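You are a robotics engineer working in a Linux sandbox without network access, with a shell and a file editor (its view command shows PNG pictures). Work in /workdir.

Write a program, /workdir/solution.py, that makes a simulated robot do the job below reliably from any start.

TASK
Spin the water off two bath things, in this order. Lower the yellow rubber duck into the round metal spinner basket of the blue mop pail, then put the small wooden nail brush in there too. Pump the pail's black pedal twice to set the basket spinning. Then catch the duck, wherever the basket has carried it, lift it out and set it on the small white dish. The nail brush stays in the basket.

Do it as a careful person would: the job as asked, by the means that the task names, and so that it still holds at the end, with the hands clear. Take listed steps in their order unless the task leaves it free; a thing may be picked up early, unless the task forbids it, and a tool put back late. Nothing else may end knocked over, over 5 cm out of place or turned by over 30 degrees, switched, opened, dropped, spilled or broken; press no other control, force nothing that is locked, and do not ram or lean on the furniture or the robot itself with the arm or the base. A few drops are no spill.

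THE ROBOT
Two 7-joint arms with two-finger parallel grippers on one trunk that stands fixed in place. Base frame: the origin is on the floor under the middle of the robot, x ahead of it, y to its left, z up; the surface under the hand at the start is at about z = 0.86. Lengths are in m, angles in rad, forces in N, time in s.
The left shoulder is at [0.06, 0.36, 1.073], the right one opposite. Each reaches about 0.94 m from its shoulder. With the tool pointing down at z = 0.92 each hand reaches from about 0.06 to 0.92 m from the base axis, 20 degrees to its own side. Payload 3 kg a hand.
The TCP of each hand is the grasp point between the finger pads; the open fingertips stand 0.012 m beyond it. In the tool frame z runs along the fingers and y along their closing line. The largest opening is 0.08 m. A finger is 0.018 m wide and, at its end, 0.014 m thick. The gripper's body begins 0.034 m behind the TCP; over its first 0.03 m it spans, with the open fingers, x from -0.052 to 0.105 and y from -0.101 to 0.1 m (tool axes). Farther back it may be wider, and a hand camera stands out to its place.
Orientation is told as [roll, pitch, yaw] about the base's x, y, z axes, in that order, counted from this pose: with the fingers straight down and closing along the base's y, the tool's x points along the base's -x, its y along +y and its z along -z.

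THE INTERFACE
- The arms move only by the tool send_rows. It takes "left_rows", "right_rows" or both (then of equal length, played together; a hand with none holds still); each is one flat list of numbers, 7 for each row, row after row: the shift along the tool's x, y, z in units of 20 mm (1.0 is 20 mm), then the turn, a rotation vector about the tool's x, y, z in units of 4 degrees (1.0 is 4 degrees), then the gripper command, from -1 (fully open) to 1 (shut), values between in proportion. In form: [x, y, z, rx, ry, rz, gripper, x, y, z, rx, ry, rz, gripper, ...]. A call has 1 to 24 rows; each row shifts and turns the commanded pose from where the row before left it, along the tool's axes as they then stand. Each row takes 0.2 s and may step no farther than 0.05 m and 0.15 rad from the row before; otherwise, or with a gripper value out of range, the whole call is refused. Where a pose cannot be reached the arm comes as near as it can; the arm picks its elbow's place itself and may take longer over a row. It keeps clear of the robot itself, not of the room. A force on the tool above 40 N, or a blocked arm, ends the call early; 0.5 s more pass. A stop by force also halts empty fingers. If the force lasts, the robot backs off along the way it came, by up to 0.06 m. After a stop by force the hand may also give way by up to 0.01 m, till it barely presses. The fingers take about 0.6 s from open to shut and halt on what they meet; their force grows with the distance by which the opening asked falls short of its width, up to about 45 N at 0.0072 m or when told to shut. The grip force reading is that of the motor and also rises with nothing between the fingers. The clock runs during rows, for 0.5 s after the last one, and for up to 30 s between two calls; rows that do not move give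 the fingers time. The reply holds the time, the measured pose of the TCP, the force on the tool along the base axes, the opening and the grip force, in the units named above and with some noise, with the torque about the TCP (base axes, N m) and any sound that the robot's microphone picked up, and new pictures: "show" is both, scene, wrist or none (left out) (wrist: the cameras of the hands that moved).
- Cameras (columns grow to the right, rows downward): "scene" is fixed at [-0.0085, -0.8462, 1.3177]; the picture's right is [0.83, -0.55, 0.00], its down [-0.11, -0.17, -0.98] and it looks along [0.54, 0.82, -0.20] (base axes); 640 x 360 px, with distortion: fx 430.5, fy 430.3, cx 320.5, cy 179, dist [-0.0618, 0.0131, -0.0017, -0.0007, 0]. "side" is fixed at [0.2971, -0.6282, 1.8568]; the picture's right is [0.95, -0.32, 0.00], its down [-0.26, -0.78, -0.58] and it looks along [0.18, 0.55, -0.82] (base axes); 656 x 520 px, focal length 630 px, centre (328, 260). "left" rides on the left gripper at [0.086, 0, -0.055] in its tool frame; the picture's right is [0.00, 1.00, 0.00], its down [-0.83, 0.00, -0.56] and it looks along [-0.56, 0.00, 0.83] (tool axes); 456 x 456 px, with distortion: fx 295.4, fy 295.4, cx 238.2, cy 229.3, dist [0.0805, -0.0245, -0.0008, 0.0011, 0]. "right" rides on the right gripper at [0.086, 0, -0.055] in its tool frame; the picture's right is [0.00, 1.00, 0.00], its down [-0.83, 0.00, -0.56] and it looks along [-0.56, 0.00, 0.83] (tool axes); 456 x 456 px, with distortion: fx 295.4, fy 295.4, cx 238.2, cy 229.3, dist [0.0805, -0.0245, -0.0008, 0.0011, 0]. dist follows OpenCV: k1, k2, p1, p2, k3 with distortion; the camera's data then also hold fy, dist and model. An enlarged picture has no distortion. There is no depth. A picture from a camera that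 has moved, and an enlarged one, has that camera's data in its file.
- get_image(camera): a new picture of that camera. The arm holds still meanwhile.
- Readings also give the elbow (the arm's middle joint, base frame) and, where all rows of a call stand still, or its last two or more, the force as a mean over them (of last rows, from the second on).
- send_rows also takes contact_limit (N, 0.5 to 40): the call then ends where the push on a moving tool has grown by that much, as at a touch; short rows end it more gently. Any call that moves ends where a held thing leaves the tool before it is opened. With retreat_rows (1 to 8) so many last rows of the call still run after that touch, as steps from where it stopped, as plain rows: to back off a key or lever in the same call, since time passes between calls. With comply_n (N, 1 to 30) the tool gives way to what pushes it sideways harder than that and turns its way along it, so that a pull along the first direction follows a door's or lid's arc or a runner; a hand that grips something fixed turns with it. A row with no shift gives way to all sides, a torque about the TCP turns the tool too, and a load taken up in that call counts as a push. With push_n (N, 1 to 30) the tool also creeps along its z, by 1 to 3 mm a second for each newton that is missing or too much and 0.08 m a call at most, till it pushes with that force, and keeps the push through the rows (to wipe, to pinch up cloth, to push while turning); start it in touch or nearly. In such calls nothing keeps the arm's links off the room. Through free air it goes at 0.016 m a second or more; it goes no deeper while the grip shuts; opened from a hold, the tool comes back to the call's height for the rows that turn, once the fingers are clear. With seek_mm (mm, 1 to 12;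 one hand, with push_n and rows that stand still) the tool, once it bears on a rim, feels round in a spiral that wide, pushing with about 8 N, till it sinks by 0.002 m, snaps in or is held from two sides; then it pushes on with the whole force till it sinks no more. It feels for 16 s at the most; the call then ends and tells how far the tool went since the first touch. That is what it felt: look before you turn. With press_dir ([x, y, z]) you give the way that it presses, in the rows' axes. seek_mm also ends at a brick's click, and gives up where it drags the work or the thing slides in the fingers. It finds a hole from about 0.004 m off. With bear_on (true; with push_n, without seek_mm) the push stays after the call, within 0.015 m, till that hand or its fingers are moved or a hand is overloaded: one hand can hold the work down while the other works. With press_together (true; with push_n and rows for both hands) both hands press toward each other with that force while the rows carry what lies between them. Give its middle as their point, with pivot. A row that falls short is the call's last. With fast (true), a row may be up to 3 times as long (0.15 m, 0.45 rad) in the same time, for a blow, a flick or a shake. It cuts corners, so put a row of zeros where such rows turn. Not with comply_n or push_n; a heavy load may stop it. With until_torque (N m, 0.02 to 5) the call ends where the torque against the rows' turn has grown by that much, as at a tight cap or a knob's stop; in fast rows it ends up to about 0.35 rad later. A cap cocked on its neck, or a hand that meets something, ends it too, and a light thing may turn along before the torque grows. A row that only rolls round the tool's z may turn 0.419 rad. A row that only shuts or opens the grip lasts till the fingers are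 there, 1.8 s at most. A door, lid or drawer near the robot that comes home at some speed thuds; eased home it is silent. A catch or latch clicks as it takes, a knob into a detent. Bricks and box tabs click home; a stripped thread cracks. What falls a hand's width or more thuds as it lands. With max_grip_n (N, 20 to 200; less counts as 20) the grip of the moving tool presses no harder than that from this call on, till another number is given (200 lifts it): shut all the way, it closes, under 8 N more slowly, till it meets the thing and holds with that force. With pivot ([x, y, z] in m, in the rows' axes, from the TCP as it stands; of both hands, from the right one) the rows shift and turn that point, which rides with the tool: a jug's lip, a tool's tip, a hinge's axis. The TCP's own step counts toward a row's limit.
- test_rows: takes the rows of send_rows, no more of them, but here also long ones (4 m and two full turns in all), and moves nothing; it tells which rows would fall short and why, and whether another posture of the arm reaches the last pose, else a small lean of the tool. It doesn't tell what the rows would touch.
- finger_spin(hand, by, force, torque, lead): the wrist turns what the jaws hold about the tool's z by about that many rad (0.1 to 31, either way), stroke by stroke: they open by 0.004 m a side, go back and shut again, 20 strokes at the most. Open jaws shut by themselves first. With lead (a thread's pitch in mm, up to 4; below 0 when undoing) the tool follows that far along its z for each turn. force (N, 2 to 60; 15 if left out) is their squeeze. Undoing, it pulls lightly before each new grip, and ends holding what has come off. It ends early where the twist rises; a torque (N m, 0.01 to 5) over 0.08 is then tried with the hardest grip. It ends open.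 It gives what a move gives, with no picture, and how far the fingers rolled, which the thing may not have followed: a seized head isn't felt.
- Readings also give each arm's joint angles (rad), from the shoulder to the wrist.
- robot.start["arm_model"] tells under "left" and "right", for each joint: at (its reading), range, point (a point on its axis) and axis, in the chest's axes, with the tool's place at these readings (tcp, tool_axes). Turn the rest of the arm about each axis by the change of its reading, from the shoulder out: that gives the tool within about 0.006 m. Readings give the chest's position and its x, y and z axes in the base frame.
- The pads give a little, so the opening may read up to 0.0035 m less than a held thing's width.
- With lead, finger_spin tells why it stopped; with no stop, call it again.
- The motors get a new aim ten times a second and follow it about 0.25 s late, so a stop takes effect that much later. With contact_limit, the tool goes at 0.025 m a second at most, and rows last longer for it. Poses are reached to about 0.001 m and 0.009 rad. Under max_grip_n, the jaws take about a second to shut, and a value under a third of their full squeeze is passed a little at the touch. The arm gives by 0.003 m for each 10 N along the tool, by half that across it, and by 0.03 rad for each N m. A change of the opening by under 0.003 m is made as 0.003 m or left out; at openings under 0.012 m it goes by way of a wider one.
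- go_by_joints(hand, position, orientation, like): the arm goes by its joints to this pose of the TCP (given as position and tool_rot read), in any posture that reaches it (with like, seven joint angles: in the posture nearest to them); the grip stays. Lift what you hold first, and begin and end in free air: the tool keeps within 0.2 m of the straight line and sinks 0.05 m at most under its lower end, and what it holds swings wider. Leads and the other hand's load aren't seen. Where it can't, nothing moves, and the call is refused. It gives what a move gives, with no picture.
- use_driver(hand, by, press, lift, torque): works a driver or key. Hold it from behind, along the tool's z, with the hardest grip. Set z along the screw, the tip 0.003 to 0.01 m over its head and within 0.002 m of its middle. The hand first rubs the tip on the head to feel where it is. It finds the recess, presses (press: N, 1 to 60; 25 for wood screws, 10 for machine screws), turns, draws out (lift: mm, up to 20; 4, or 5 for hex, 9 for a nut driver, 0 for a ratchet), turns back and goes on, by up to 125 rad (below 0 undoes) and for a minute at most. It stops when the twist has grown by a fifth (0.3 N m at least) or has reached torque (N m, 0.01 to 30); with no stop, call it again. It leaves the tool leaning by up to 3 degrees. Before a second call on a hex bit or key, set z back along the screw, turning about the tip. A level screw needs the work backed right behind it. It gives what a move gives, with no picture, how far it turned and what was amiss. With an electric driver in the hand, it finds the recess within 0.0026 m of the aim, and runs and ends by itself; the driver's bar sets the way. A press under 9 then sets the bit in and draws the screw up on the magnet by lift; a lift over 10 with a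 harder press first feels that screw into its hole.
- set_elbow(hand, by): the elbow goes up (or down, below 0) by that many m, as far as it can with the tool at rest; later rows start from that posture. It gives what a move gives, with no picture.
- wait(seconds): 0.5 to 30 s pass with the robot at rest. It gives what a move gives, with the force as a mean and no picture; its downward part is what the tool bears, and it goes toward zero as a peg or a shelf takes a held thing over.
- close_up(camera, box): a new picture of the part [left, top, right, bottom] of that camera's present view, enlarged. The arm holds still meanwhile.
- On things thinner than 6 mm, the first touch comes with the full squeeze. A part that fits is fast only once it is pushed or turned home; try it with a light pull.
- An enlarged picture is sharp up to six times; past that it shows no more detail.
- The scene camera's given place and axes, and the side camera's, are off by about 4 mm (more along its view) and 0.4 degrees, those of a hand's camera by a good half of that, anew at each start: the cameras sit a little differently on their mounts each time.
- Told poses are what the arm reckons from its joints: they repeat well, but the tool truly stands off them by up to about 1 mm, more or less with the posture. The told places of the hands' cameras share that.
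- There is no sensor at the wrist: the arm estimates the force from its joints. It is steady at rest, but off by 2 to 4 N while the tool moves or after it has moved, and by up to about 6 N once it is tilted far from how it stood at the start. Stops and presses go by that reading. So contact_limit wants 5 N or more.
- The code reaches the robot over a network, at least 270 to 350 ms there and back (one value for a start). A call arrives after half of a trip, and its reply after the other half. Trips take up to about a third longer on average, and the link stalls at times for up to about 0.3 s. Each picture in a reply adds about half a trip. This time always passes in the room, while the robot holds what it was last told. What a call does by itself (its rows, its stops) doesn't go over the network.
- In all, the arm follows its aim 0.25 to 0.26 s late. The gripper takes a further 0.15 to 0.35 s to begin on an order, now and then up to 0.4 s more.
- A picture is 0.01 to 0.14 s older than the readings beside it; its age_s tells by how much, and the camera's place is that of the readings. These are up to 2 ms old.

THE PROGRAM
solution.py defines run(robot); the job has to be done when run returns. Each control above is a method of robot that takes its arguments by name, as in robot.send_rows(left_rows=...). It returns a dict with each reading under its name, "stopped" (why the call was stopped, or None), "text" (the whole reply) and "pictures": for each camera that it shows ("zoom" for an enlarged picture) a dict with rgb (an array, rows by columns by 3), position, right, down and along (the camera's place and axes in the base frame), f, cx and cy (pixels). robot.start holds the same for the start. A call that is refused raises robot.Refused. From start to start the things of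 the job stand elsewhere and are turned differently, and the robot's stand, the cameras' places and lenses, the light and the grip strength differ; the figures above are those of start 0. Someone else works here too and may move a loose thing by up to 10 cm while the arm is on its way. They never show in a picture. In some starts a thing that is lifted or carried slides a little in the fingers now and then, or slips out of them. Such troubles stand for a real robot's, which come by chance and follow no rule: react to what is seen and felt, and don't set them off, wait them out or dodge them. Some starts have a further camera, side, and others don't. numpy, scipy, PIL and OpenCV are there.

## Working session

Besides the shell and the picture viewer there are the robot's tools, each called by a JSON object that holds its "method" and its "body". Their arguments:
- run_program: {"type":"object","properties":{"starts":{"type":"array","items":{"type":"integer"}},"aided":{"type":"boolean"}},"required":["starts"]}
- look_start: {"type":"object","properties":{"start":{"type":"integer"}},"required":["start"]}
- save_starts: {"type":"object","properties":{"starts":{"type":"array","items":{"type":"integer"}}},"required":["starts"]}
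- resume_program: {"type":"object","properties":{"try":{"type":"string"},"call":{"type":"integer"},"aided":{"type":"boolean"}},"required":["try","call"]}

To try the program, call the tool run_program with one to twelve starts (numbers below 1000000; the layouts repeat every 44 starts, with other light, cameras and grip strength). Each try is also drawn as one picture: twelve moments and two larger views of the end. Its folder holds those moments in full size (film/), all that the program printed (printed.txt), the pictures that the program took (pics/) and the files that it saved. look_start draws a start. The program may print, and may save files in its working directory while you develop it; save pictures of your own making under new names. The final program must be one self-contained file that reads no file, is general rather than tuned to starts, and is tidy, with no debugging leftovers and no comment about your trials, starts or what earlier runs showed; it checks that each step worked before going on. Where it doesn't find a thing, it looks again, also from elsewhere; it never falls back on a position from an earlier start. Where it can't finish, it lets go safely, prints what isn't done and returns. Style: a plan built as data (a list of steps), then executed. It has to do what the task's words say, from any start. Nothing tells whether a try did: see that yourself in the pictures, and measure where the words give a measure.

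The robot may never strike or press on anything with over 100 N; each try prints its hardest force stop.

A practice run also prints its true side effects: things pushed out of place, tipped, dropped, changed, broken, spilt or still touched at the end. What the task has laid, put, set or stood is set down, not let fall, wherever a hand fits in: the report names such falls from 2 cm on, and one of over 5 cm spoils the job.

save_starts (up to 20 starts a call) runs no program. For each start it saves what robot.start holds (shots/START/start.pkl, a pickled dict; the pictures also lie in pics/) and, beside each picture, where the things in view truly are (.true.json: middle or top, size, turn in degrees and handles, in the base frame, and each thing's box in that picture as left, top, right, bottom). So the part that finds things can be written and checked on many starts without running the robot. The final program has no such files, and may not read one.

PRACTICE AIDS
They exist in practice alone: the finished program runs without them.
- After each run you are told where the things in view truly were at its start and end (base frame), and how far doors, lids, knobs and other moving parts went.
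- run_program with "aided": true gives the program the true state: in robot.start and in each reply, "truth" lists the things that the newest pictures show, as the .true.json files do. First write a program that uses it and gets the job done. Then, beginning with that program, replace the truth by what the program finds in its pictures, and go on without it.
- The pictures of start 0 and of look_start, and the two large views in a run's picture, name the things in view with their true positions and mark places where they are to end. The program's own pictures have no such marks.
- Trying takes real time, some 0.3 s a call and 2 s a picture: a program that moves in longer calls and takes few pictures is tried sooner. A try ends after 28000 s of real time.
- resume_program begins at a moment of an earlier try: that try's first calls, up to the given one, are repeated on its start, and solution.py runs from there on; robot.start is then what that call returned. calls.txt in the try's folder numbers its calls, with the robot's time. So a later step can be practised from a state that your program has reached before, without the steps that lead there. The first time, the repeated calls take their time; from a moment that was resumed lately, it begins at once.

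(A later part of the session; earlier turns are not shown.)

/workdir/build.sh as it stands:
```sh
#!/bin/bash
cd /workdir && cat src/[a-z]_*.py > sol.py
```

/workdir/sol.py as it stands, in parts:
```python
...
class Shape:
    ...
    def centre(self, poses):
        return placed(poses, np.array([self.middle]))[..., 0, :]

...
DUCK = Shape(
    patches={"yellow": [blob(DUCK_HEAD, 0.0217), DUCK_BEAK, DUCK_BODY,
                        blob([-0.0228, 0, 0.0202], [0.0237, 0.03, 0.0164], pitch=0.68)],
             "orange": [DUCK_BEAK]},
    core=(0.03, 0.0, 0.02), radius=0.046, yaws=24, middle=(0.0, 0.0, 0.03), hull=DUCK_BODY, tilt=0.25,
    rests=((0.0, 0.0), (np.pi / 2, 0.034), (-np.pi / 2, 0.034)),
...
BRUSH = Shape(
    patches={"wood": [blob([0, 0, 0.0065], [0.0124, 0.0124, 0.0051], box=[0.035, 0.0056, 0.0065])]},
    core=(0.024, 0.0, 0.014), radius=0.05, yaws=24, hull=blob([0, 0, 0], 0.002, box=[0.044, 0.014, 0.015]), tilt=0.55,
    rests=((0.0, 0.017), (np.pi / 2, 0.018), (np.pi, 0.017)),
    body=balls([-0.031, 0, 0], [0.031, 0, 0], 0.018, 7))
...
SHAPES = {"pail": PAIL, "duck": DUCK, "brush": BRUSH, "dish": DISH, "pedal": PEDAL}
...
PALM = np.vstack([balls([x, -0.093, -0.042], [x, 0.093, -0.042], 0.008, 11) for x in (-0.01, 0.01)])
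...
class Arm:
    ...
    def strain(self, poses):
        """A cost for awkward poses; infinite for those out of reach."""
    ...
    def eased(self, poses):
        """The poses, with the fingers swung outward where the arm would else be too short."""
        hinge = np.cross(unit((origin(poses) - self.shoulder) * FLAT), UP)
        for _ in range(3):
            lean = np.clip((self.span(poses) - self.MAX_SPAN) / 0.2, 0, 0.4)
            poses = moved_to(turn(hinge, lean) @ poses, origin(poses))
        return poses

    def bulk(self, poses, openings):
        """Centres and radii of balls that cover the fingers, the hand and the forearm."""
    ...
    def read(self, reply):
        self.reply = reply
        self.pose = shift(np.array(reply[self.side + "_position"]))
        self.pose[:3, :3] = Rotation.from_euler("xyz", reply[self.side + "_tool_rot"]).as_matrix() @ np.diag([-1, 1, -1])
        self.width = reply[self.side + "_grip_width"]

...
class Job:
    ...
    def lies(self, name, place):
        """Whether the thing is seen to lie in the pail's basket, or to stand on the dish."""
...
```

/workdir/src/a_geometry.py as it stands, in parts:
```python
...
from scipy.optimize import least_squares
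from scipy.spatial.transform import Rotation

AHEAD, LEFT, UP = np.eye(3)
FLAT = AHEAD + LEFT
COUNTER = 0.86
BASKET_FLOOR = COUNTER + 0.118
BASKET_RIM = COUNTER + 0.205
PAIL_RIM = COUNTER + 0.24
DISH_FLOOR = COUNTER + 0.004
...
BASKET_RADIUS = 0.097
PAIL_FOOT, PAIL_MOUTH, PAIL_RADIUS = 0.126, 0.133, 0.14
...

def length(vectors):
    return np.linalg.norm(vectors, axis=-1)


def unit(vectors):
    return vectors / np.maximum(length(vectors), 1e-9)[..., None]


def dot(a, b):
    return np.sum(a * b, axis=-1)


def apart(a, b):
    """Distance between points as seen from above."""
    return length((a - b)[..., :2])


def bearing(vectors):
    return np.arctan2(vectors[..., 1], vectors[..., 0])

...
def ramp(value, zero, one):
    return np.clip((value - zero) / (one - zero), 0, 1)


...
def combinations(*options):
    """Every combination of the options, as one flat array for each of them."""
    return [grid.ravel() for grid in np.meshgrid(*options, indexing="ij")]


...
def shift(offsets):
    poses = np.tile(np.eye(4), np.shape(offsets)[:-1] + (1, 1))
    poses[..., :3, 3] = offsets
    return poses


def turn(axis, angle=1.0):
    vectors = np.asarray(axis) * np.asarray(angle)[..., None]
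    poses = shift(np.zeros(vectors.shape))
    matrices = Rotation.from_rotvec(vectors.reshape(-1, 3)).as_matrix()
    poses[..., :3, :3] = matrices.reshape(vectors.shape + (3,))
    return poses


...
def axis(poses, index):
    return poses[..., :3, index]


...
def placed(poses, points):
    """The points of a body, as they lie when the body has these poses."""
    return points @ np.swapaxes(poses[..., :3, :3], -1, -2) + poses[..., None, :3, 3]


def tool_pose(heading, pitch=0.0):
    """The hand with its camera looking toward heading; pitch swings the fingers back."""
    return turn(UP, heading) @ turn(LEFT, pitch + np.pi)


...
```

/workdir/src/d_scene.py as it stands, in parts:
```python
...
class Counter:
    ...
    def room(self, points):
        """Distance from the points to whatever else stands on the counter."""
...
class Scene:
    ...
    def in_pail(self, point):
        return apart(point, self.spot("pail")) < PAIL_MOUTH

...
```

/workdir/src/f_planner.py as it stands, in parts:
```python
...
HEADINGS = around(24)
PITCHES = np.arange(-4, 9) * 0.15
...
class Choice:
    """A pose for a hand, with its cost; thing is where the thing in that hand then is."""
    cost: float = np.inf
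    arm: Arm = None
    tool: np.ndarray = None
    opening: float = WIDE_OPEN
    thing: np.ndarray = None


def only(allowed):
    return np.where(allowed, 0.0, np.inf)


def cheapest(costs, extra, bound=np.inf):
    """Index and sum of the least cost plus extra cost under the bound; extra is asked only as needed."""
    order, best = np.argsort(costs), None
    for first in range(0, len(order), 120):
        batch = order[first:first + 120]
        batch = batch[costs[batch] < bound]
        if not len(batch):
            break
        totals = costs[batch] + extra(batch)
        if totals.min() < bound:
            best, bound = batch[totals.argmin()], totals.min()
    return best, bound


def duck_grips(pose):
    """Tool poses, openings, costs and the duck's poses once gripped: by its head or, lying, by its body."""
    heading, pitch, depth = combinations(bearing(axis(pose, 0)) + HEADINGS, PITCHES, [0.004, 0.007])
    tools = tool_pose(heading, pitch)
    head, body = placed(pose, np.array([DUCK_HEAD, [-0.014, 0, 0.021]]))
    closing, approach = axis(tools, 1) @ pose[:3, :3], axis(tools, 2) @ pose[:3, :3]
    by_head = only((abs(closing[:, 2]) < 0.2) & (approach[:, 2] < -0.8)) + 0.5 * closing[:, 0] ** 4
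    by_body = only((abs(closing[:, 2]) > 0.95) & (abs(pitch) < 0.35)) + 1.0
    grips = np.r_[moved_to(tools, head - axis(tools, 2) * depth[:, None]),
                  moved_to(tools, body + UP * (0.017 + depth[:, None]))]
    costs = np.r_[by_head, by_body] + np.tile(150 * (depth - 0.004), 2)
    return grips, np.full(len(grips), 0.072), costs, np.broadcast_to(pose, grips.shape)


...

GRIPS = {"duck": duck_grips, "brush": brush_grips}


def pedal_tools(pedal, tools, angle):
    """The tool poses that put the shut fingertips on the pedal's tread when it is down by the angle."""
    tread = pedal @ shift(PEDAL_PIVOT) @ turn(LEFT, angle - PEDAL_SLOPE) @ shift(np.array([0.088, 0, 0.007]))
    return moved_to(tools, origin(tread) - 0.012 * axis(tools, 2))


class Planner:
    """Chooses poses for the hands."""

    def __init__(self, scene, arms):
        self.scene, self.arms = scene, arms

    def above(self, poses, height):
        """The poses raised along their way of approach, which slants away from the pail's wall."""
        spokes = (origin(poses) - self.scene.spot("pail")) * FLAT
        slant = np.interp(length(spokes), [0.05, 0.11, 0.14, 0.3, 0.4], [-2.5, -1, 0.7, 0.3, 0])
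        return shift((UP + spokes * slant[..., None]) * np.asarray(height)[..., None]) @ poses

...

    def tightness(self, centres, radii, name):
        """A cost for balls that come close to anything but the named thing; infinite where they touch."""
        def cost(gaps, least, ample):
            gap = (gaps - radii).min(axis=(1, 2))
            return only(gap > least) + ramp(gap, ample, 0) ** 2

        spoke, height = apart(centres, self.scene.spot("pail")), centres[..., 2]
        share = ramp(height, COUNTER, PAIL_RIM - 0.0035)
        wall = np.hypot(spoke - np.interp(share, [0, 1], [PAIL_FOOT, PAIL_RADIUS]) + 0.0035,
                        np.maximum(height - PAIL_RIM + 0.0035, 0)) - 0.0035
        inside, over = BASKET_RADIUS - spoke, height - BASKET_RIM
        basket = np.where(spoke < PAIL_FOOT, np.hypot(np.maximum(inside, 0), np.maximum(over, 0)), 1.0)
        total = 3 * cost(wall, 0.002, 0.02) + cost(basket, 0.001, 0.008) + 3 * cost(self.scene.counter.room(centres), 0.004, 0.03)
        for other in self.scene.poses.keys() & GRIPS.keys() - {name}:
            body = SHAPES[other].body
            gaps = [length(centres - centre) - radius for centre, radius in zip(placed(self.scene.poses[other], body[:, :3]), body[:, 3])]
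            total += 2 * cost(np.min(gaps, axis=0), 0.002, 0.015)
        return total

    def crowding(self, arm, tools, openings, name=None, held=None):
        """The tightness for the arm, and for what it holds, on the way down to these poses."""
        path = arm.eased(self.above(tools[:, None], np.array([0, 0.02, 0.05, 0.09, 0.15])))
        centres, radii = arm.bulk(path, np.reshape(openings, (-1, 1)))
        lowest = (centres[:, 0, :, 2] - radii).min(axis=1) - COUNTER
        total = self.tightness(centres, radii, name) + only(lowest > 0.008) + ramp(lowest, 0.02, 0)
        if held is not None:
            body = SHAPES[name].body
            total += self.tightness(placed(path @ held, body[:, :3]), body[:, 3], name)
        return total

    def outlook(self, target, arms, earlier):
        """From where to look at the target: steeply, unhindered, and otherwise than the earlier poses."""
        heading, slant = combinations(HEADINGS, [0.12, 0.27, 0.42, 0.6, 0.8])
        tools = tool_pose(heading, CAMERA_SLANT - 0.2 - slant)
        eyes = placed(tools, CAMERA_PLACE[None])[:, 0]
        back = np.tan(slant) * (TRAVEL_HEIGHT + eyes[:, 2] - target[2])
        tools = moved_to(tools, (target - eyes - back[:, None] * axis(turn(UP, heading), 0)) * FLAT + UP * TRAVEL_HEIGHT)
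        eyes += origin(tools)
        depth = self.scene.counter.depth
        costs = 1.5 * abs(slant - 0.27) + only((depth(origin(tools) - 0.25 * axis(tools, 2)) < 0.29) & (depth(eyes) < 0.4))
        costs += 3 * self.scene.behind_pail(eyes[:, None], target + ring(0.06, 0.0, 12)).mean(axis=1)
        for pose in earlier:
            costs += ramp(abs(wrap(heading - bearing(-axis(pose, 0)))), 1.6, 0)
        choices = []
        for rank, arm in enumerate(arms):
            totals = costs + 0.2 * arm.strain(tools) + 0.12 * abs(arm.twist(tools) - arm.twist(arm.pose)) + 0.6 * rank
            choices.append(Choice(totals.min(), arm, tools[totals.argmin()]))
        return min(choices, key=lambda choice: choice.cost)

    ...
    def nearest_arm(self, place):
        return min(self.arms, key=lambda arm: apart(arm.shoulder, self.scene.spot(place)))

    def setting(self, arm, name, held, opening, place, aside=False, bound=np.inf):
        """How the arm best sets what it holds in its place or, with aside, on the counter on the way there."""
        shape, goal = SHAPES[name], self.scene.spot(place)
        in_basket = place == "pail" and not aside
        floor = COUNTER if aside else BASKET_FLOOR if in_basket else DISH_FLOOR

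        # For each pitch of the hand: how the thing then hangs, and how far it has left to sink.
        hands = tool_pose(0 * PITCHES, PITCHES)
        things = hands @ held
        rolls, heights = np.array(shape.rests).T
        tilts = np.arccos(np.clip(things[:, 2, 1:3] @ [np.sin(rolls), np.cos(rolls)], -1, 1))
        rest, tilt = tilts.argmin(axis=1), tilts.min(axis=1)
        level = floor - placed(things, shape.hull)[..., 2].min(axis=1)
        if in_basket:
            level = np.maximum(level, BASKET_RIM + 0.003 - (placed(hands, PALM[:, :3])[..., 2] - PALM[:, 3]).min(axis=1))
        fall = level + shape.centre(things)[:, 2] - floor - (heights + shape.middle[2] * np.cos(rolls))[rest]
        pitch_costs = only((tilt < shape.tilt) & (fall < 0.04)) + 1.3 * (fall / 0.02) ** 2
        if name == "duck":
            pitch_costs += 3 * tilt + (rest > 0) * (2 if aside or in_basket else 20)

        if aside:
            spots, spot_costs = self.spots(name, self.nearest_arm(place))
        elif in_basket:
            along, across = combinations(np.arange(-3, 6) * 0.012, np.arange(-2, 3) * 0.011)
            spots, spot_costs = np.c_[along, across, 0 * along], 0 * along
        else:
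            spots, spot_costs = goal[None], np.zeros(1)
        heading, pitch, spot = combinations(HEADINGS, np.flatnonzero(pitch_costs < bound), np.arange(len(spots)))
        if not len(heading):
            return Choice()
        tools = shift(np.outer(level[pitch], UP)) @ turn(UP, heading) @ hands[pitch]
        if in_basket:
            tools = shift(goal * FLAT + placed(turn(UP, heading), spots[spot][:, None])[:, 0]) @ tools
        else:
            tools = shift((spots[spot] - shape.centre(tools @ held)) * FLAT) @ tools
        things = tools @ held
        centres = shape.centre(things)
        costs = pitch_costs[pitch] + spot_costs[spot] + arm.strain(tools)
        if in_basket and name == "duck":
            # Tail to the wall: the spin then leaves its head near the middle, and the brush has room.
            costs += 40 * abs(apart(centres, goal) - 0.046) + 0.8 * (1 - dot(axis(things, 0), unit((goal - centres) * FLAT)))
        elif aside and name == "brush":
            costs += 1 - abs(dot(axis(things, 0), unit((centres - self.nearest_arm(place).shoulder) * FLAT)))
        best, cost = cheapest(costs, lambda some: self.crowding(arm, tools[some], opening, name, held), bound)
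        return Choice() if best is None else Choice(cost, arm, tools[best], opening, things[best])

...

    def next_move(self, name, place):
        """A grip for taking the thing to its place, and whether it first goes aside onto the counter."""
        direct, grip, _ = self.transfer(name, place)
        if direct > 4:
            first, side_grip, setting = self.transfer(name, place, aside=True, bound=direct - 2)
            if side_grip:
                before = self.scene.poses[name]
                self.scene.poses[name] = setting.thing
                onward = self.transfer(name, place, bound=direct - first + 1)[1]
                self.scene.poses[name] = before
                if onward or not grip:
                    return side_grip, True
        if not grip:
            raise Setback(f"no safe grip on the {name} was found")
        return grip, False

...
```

```bash
cd /workdir && sed -n 80,150p proto13.py; ls runs/013_start44 runs/013_start44/pics | head -60; cat runs/013_start44/printed.txt | cut -c1-200 | head -70
```

```text
    h.go(a,tgt+Z*0.15)
    h.go(a,tgt+Z*0.02,step=0.02,contact_limit=8)
    h.go(a,tgt,step=0.005,contact_limit=6)
    h.grip(a,-0.6,6)
    h.go(a,tgt+Z*0.18,show='wrist')
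    for k in range(3):
        B=h.T('nail brush','yaw');yaw=np.radians(B['yaw'])%np.pi
        g=np.array(B['centre'])+Rz(yaw)@[0.025,0,0];g[2]=0.86+0.034
        R=tool(yaw,0.3)
        h.go(a,[0.5,0,1.214],tool(0.8))
        h.go(a,g+Z*0.32,tool(yaw))
        h.go(a,g-R[:,2]*0.08,R)
        h.go(a,g,R,step=0.02,contact_limit=6,show='wrist')
        if h.T('nail brush','yaw')['centre']==B['centre']:break
        h.go(a,g+Z*0.3)
    h.grip(a,1,8,max_grip_n=25)
    h.go(a,g+Z*0.03,step=0.01)
    r=h.go(a,g+Z*0.32,tool(yaw))
    tgt=C+Rz(0.5)@[0.015,-0.03,0.058]
    h.go(a,tgt+Z*0.15,tool(0.5))
    h.go(a,tgt+Z*0.02,step=0.02,contact_limit=8)
    h.go(a,tgt-Z*0.004,step=0.002,contact_limit=5)
    h.grip(a,-0.15,6)
    h.go(a,tgt+Z*0.2,show='wrist')
def run(robot):
    h=H(robot);a='right'
    C=np.array(h.T('mop spinner basket','top')['top'])
    load(h,a,C)
    st(h);return
    P=h.T('mop pail pedal','pivot');pv=np.array(P['pivot']);ax=np.array(P['axis']);out=np.cross(ax,Z)
    def tcp(deg,R):
        t=np.radians(12-deg);e=out*np.cos(t)+Z*np.sin(t);n=Z*np.cos(t)-out*np.sin(t)
        return pv+e*0.088+n*0.007-R[:,2]*0.012
    yaw=np.arctan2(-out[1],-out[0]);R=tool(yaw,-0.3)
    h.go(a,tcp(0,R)*[1,1,0]+Z*1.25+out*0.05,R,grip=1)
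    h.go(a,tcp(-10,R),step=0.02)
    h.go('left',[0.45,-0.05,1.25],tool(-0.9,0.1),show='wrist');st(h)
    for n in (16,10,6,4):
        rows=[];p=tcp(-10,R)
        for deg in (list(np.linspace(-10,41,n+1)[1:])+[41]+list(np.linspace(41,-10,4)[1:])+[-10])*2:
            q=tcp(deg,R);rows.append(list(R.T@(q-p)/0.02)+[0,0,0,1]);p=q
        b0=h.T('mop spinner basket','now')['now']
        for part in ([rows] if len(rows)<=24 else [rows[:len(rows)//2],rows[len(rows)//2:]]):
            r=h.up(robot.send_rows(right_rows=[float(x) for w in part for x in w]))
        print('pump',n,r['stopped'],end=' ')
        for i in range(3):
            r=h.up(robot.send_rows(left_rows=[0,0,0,0,0,0,-1],show='wrist'));print(r['t'],round(h.T('mop spinner basket','now')['now']-b0),end='; ')
        robot.wait(seconds=8);h.up(robot.get_image(camera='left'));print(round(h.T('mop spinner basket','now')['now']-b0));st(h)
runs/013_start44:
calls.txt
film
film.png
pics
printed.txt
solution.py

runs/013_start44/pics:
000_left.json
000_left.png
000_right.json
000_right.png
000_scene.json
000_scene.png
000_side.json
000_side.png
005_right.json
005_right.png
006_right.json
006_right.png
019_right.json
019_right.png
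025_right.json
025_right.png
036_right.json
036_right.png
t3.3 left to [0.35 0.45 1.3 ] err [ 0.7 -0.7  0.6] rot 0.0 F [-2.0, -1.1, 1.6] w 0.08 0.0 
t4.9 right to [ 0.477  -0.2899  1.21  ] err [-0.2  0.5 -0.8] rot 0.0 F [0.2, 1.2, 1.1] w 0.08 0.1 
t8.1 right to [0.457  0.0198 1.2134] err [ 0.2 -1.6  0.4] rot 0.11 F [-0.6, 2.2, 0.6] w 0.08 0.1 
  NOTE stopped in row 6 (right hand): the force on the tool passed its limit at 40 N (the readings are from after the stop); the commanded pose is now the measured one
t10.1 right to [0.457  0.0198 0.9934] err [ 0.3 -1.1 62.8] rot 0.24 F [-0.6, 1.3, -0.5] w 0.08 0.0 stopped in row 6 (right hand): the force on the tool passed its limit at 40 N (the readings are from 
t17.4 right to [0.457  0.0198 0.9174] err [-0.6  1.5  0.6] rot 0.0 F [-0.5, 0.4, -0.5] w 0.08 0.1 
t21.4 right grip 1 w 0.042 18.4 F [-0.6, 0.4, -0.5] 
t25.2 right to [0.457  0.0198 1.2134] err [ 0.2 -0.4 -0.5] rot 0.11 F [-0.1, 1.3, -1.5] w 0.042 18.4 
t27.4 right to [ 0.502  -0.2     1.1854] err [-0.8  1.1 -0.2] rot 0.32 F [-0.3, 1.1, 1.0] w 0.042 18.8 
t29.8 right to [ 0.53   -0.174   1.1854] err [ 0.  -0.6 -0.1] rot 0.26 F [-1.1, 2.2, -2.0] w 0.042 18.5 
t30.9 right to [ 0.5214 -0.1842  1.1854] err [1. 0. 0.] rot 0.63 F [-1.2, 0.8, -1.6] w 0.042 18.6 
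t36.9 right to [ 0.5214 -0.1842  1.0554] err [-0.2 -0.5  0.4] rot 0.16 F [0.4, 1.4, -1.8] w 0.042 18.6 
t38.7 right to [ 0.5214 -0.1842  1.0354] err [-0.6  0.7  0.4] rot 0.13 F [-0.6, 0.5, 0.9] w 0.042 18.3 
t41.2 right grip -0.6 w 0.064 0.1 F [1.0, 0.4, -0.8] 
t43.1 right to [ 0.5214 -0.1842  1.2154] err [-0.8 -0.5  0.2] rot 0.11 F [-1.3, 2.5, -0.6] w 0.064 0.0 
t46.9 right to [0.5   0.    1.214] err [ 0.3 -0.  -0.4] rot 0.6 F [-0.2, 1.1, 0.0] w 0.064 0.0 
t50.5 right to [0.4423 0.1476 1.214 ] err [ 1.  -0.1  0.7] rot 0.06 F [-0.8, 1.1, 0.3] w 0.064 0.1 
t52.8 right to [0.4209 0.1576 0.9704] err [-1.   1.  -0.3] rot 0.29 F [-0.7, 1.2, 0.3] w 0.064 0.1 
t56.8 right to [0.4423 0.1476 0.894 ] err [-0.4  0.2  0.1] rot 0.34 F [-0.7, 0.5, -0.3] w 0.064 0.0 
t60.4 right grip 1 w 0.0353 24.3 F [-1.4, 0.8, -0.7] 
t61.8 right to [0.4423 0.1476 0.924 ] err [-0.3 -0.1  0.1] rot 0.0 F [-1.4, 1.0, -2.5] w 0.0353 24.7 
t64.2 right to [0.4423 0.1476 1.214 ] err [-0.   1.3 -0.3] rot 0.16 F [0.3, 0.8, -0.6] w 0.0353 25.0 
t68.3 right to [ 0.5575 -0.2191  1.186 ] err [-1.5 -0.7  0.2] rot 0.44 F [-0.8, 1.8, -1.5] w 0.0353 25.5 
t74.3 right to [ 0.5575 -0.2191  1.056 ] err [0.4 0.5 0.4] rot 0.23 F [-2.7, 1.8, 0.6] w 0.0353 24.9 
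  NOTE stopped in row 4 (right hand): the force on the tool changed by as much as was asked; the commanded pose now lies on the row's line, as far along as the tool got
t75.9 right to [ 0.5575 -0.2191  1.032 ] err [ 0.3  1.  23.1] rot 0.42 F [-2.3, 2.0, 0.0] w 0.0353 25.0 stopped in row 4 (right hand): the force on the tool changed by as much as was asked; the comman
t78.3 right grip -0.15 w 0.0462 0.1 F [-2.2, 1.8, 0.1] 
t80.2 right to [ 0.5575 -0.2191  1.236 ] err [-0.5 -1.2 -0.7] rot 0.23 F [-0.2, 1.9, -0.6] w 0.0462 0.0 
   duck [0.507, -0.162, 1.016] -58.0 0 [0.978, 1.053];   brush [0.573, -0.234, 0.995] -136.0 77 [0.974, 1.017];   basket  2.0  ;   pedal  -0.0  ;
```

```bash
cd /workdir && python3 - <<'E'
p='src/a_geometry.py';s=open(p).read()
s=s.replace('''def length(vectors):
    return np.linalg.norm(vectors, axis=-1)


def unit(vectors):
    return vectors / np.maximum(length(vectors), 1e-9)[..., None]


def dot(a, b):
    return np.sum(a * b, axis=-1)
''','''def dot(a, b):
    return np.einsum("...i,...i", a, b)


def length(vectors):
    return np.sqrt(dot(vectors, vectors))


def unit(vectors):
    return vectors / np.maximum(length(vectors), 1e-9)[..., None]
''').replace("from scipy.spatial.transform","from scipy.spatial.distance import cdist\nfrom scipy.spatial.transform")
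open(p,'w').write(s)

p='src/f_planner.py';s=open(p).read()
old=s[s.index("def cheapest("):s.index("def duck_grips")]
new='''def cheapest(costs, extra, bound=np.inf):
    """Index and sum of the least cost plus extra cost under the bound; extra is asked only as needed."""
    order, best = np.argsort(costs), None
    for first in range(0, len(order), 400):
        batch = order[first:first + 400]
        batch = batch[costs[batch] < bound]
        if not len(batch):
            break
        totals = costs[batch] + extra(batch, bound - costs[batch])
        if totals.min() < bound:
            best, bound = batch[totals.argmin()], totals.min()
    return best, bound


'''
s=s.replace(old,new)
old=s[s.index("    def tightness("):s.index("    def outlook(")]
new='''    def tightness(self, centres, radii, name):
        """A cost for balls that come close to anything but the named thing; infinite where they touch."""
        def cost(gaps, least, ample):
            gap = (gaps - radii).min(axis=1)
            return only(gap > least) + ramp(gap, ample, 0) ** 2

        spoke, height = apart(centres, self.scene.spot("pail")), centres[..., 2]
        share = ramp(height, COUNTER, PAIL_RIM - 0.0035)
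        wall = np.hypot(spoke - np.interp(share, [0, 1], [PAIL_FOOT, PAIL_RADIUS]) + 0.0035,
                        np.maximum(height - PAIL_RIM + 0.0035, 0)) - 0.0035
        inside, over = BASKET_RADIUS - spoke, height - BASKET_RIM
        basket = np.where(spoke < PAIL_FOOT, np.hypot(np.maximum(inside, 0), np.maximum(over, 0)), 1.0)
        total = 3 * cost(wall, 0.002, 0.02) + cost(basket, 0.001, 0.008) + 3 * cost(self.scene.counter.room(centres), 0.004, 0.03)
        for other in self.scene.poses.keys() & GRIPS.keys() - {name}:
            body = SHAPES[other].body
            gaps = cdist(placed(self.scene.poses[other], body[:, :3]), centres.reshape(-1, 3)) - body[:, 3:]
            total += 2 * cost(gaps.min(axis=0).reshape(height.shape), 0.002, 0.015)
        return total

    def crowding(self, arm, tools, openings, name=None, held=None, limits=np.inf):
        """The tightness for the arm and its load on the way down to these poses, up to the limits."""
        costs, openings = np.zeros(len(tools)), np.broadcast_to(openings, len(tools))
        for height in (0, 0.02, 0.05, 0.09, 0.15):
            some = costs < limits
            if not some.any():
                break
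            poses = arm.eased(self.above(tools[some], height))
            centres, radii = arm.bulk(poses, openings[some])
            lowest = (centres[..., 2] - radii).min(axis=1) - COUNTER
            total = self.tightness(centres, radii, name) + only(lowest > 0.008) + ramp(lowest, 0.02, 0)
            if held is not None:
                body = SHAPES[name].body
                total += self.tightness(placed(poses @ held, body[:, :3]), body[:, 3], name)
            costs[some] = np.maximum(costs[some], total)
        return costs

'''
s=s.replace(old,new)
old=s[s.index("    def setting("):s.index("    def next_move(")]
new='''    def setting(self, arm, name, held, opening, place, aside=False, bound=np.inf):
        """How the arm best sets what it holds in its place or, with aside, on the counter on the way there."""
        shape, goal = SHAPES[name], self.scene.spot(place)
        floor = COUNTER if aside else FLOORS[place]
        levels, pitch_costs = hanging(shape, held, floor)
        if aside:
            spots, spot_costs = self.spots(name, self.nearest_arm(place))
        elif place == "pail":
            along, across = combinations(np.arange(-3, 6) * 0.012, np.arange(-2, 3) * 0.011)
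            spots, spot_costs = np.c_[along, across, 0 * along], 0 * along
        else:
            spots, spot_costs = goal[None], np.zeros(1)
        heading, pitch, spot = combinations(HEADINGS, np.flatnonzero(pitch_costs < bound), np.arange(len(spots)))
        if not len(heading):
            return Choice()
        tools = shift(np.outer(levels[pitch], UP)) @ tool_pose(heading, PITCHES[pitch])
        if floor == BASKET_FLOOR:
            tools = shift(goal * FLAT + placed(turn(UP, heading), spots[spot][:, None])[:, 0]) @ tools
        else:
            tools = shift((spots[spot] - shape.centre(tools @ held)) * FLAT) @ tools
        things = tools @ held
        centres = shape.centre(things)
        costs = pitch_costs[pitch] + spot_costs[spot] + arm.strain(tools)
        if floor == BASKET_FLOOR and shape is DUCK:
            # Tail to the wall: the spin then leaves its head near the middle, and the brush has room.
            costs += 40 * abs(apart(centres, goal) - 0.046) + 0.8 * (1 - dot(axis(things, 0), unit((goal - centres) * FLAT)))
        elif aside and shape is BRUSH:
            costs += 1 - abs(dot(axis(things, 0), unit((centres - self.nearest_arm(place).shoulder) * FLAT)))
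        best, cost = cheapest(costs, lambda some, limits: self.crowding(arm, tools[some], opening, name, held, limits), bound)
        return Choice() if best is None else Choice(cost, arm, tools[best], opening, things[best])

    def grips(self, name):
        """All safe grips on a thing as it lies."""
        shape = SHAPES[name]
        tools, openings, costs, things = GRIPS[name](self.scene.poses[name])
        if not self.scene.in_pail(self.scene.spot(name)):
            swung = apart(placed(things, shape.body[:, :3]), self.scene.spot("pail")) - shape.body[:, 3]
            costs = costs + 2 * ramp(swung.min(axis=1), PAIL_FOOT + 0.006, PAIL_FOOT - 0.01)
        for arm in self.arms:
            totals = costs + arm.strain(tools)
            totals += self.crowding(arm, tools, openings, name, limits=np.where(totals < np.inf, np.inf, 0))
            for index in np.flatnonzero(totals < np.inf):
                yield Choice(totals[index], arm, tools[index], openings[index], things[index])

    def transfer(self, name, place, aside=False, bound=np.inf):
        """The grip and the setting that together cost least, and that cost."""
        floor = COUNTER if aside else FLOORS[place]
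        ranked = [(grip.cost + hanging(SHAPES[name], grip.held, floor)[1].min(), grip) for grip in self.grips(name)]
        best, tried, budget = (bound, None, None), set(), 60
        for least, grip in sorted(ranked, key=lambda entry: entry[0]):
            if least + 0.5 >= best[0] or budget <= 0:
                break
            hold = (grip.arm.side, *np.round(grip.held, 3).flat)
            if hold not in tried:
                tried.add(hold)
                setting = self.setting(grip.arm, name, grip.held, 0.054, place, aside, best[0] - grip.cost - 0.1)
                if setting.arm:
                    best = (grip.cost + setting.cost, grip, setting)
                budget -= 2 if best[1] else 0.2
        return best

'''
s=s.replace(old,new)
s=s.replace('''    thing: np.ndarray = None

''','''    thing: np.ndarray = None

    @property
    def held(self):
        return np.linalg.inv(self.tool) @ self.thing

''')
s=s.replace('''GRIPS = {"duck": duck_grips, "brush": brush_grips}
''','''GRIPS = {"duck": duck_grips, "brush": brush_grips}
FLOORS = {"pail": BASKET_FLOOR, "dish": DISH_FLOOR}


def hanging(shape, held, floor):
    """For each pitch of the hand: how low it can take a held thing, and a cost for letting go there."""
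    hands = tool_pose(0 * PITCHES, PITCHES)
    things = hands @ held
    rolls, heights = np.array(shape.rests).T
    tilts = np.arccos(np.clip(things[:, 2, 1:3] @ [np.sin(rolls), np.cos(rolls)], -1, 1))
    rest, tilt = tilts.argmin(axis=1), tilts.min(axis=1)
    levels = floor - placed(things, shape.hull)[..., 2].min(axis=1)
    if floor == BASKET_FLOOR:
        levels = np.maximum(levels, BASKET_RIM + 0.003 - (placed(hands, PALM[:, :3])[..., 2] - PALM[:, 3]).min(axis=1))
    fall = levels + shape.centre(things)[:, 2] - floor - (heights + shape.middle[2] * np.cos(rolls))[rest]
    costs = only((tilt < shape.tilt) & (fall < 0.04)) + 40 * fall + 1.5 * ramp(fall, 0.016, 0.024)
    if shape is DUCK:
        costs += 3 * tilt + (rest > 0) * (20 if floor == DISH_FLOOR else 2)
    return levels, costs
''')
open(p,'w').write(s)
E
./build.sh; sed -i 's/0.058/0.054/' t16.py; timeout 300 python3 -u t16.py 0 1 2 3 6
```

```text
0 duck   [l c 0.1 lean0.00 sp0.44 tw-0.4 sk 30 > l c 0.6 lean0.00 sp0.67 tw-0.7 0.2s]
0 brush  [aside l c 0.0 lean0.00 sp0.40 tw 0.8 sk  0 > l c 0.4 lean0.00 sp0.38 tw-0.9 5.0s] [aside r c 0.0 lean0.00 sp0.60 tw-0.6 sk  0 > r c 0.3 lean0.00 sp0.60 tw-0.6 4.8s] [aside r c 0.0 lean0.00 sp0.60 tw-0.6 sk  0 > r c 0.3 lean0.00 sp0.60 tw-0.6 4.9s] [aside r c 0.0 lean0.00 sp0.60 tw-0.6 sk  0 > r c 0.3 lean0.00 sp0.60 tw-0.6 4.9s] LOOP
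0 pedal FAIL no safe way to the pedal was found
0 out    [l c 0.3 lean0.00 sp0.67 tw-0.9 sk 15 > l c 0.1 lean0.00 sp0.44 tw 2.6 0.1s]
1 duck   [l c 0.1 lean0.00 sp0.37 tw-1.0 sk 15 > l c 0.5 lean0.00 sp0.67 tw-0.7 0.3s]
1 brush  [aside l c 0.1 lean0.00 sp0.42 tw 1.1 sk  0 > l c 0.1 lean0.00 sp0.42 tw-1.1 4.9s] [aside r c 0.0 lean0.00 sp0.58 tw-0.8 sk  0 > r c 0.0 lean0.00 sp0.60 tw-0.8 5.4s] [aside r c 0.0 lean0.00 sp0.60 tw-0.8 sk  0 > r c 0.0 lean0.00 sp0.60 tw-0.8 5.4s] [aside r c 0.0 lean0.00 sp0.60 tw-0.8 sk  0 > r c 0.0 lean0.00 sp0.60 tw-0.8 5.5s] LOOP
1 pedal FAIL no safe way to the pedal was found
1 out    [l c 0.5 lean0.00 sp0.69 tw 0.7 sk  0 > l c 0.3 lean0.00 sp0.45 tw 1.7 0.1s]
2 duck   [l c 0.0 lean0.00 sp0.42 tw-0.1 sk 15 > l c 0.5 lean0.00 sp0.61 tw 0.0 0.3s]
2 brush  [aside l c 0.0 lean0.00 sp0.37 tw-0.2 sk  0 > l c 0.2 lean0.00 sp0.38 tw-0.9 5.6s] [aside r c 0.0 lean0.00 sp0.60 tw-0.6 sk  0 > r c 0.2 lean0.00 sp0.60 tw-0.6 5.9s] [aside r c 0.0 lean0.00 sp0.60 tw-0.6 sk  0 > r c 0.2 lean0.00 sp0.60 tw-0.6 5.6s] [aside r c 0.0 lean0.00 sp0.60 tw-0.6 sk  0 > r c 0.2 lean0.00 sp0.60 tw-0.6 5.7s] LOOP
2 pedal FAIL no safe way to the pedal was found
2 out    [l c 0.7 lean0.00 sp0.57 tw-2.4 sk 45 > l c 0.0 lean0.00 sp0.35 tw-0.0 0.1s]
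3 duck   [l c 0.3 lean0.15 sp0.61 tw 2.4 sk-15 > l c 1.7 lean0.30 sp0.68 tw-2.2 0.4s]
3 brush  [r c 0.4 lean0.30 sp0.67 tw-0.8 sk -0 > r c 4.2 lean0.00 sp0.66 tw-2.1 7.5s]
3 pedal r c 1.9 lean0.30 sp0.60 tw 0.9
3 out    [aside r c 0.2 lean0.00 sp0.65 tw 0.3 sk-15 > r c 0.6 lean0.00 sp0.69 tw-0.9 0.3s] [l c 0.0 lean0.00 sp0.57 tw-0.9 sk 15 > l c 0.0 lean0.00 sp0.59 tw-0.1 0.2s]
6 duck   [r c 0.0 lean0.00 sp0.60 tw-0.2 sk-15 > r c 0.5 lean0.00 sp0.64 tw 0.0 0.3s]
6 brush  [r c 2.2 lean0.45 sp0.62 tw-2.1 sk-45 > r c 3.7 lean nan sp0.62 tw-2.3 2.9s]
6 pedal r c 1.1 lean0.30 sp0.59 tw 0.7
6 out    [r c 0.7 lean0.15 sp0.62 tw-2.3 sk-15 > r c 1.2 lean0.30 sp0.69 tw-0.8 0.1s]/workdir/t16.py:11: RuntimeWarning: invalid value encountered in arccos
  a=c.arm;lean=np.arccos(-c.tool[2,2])
```

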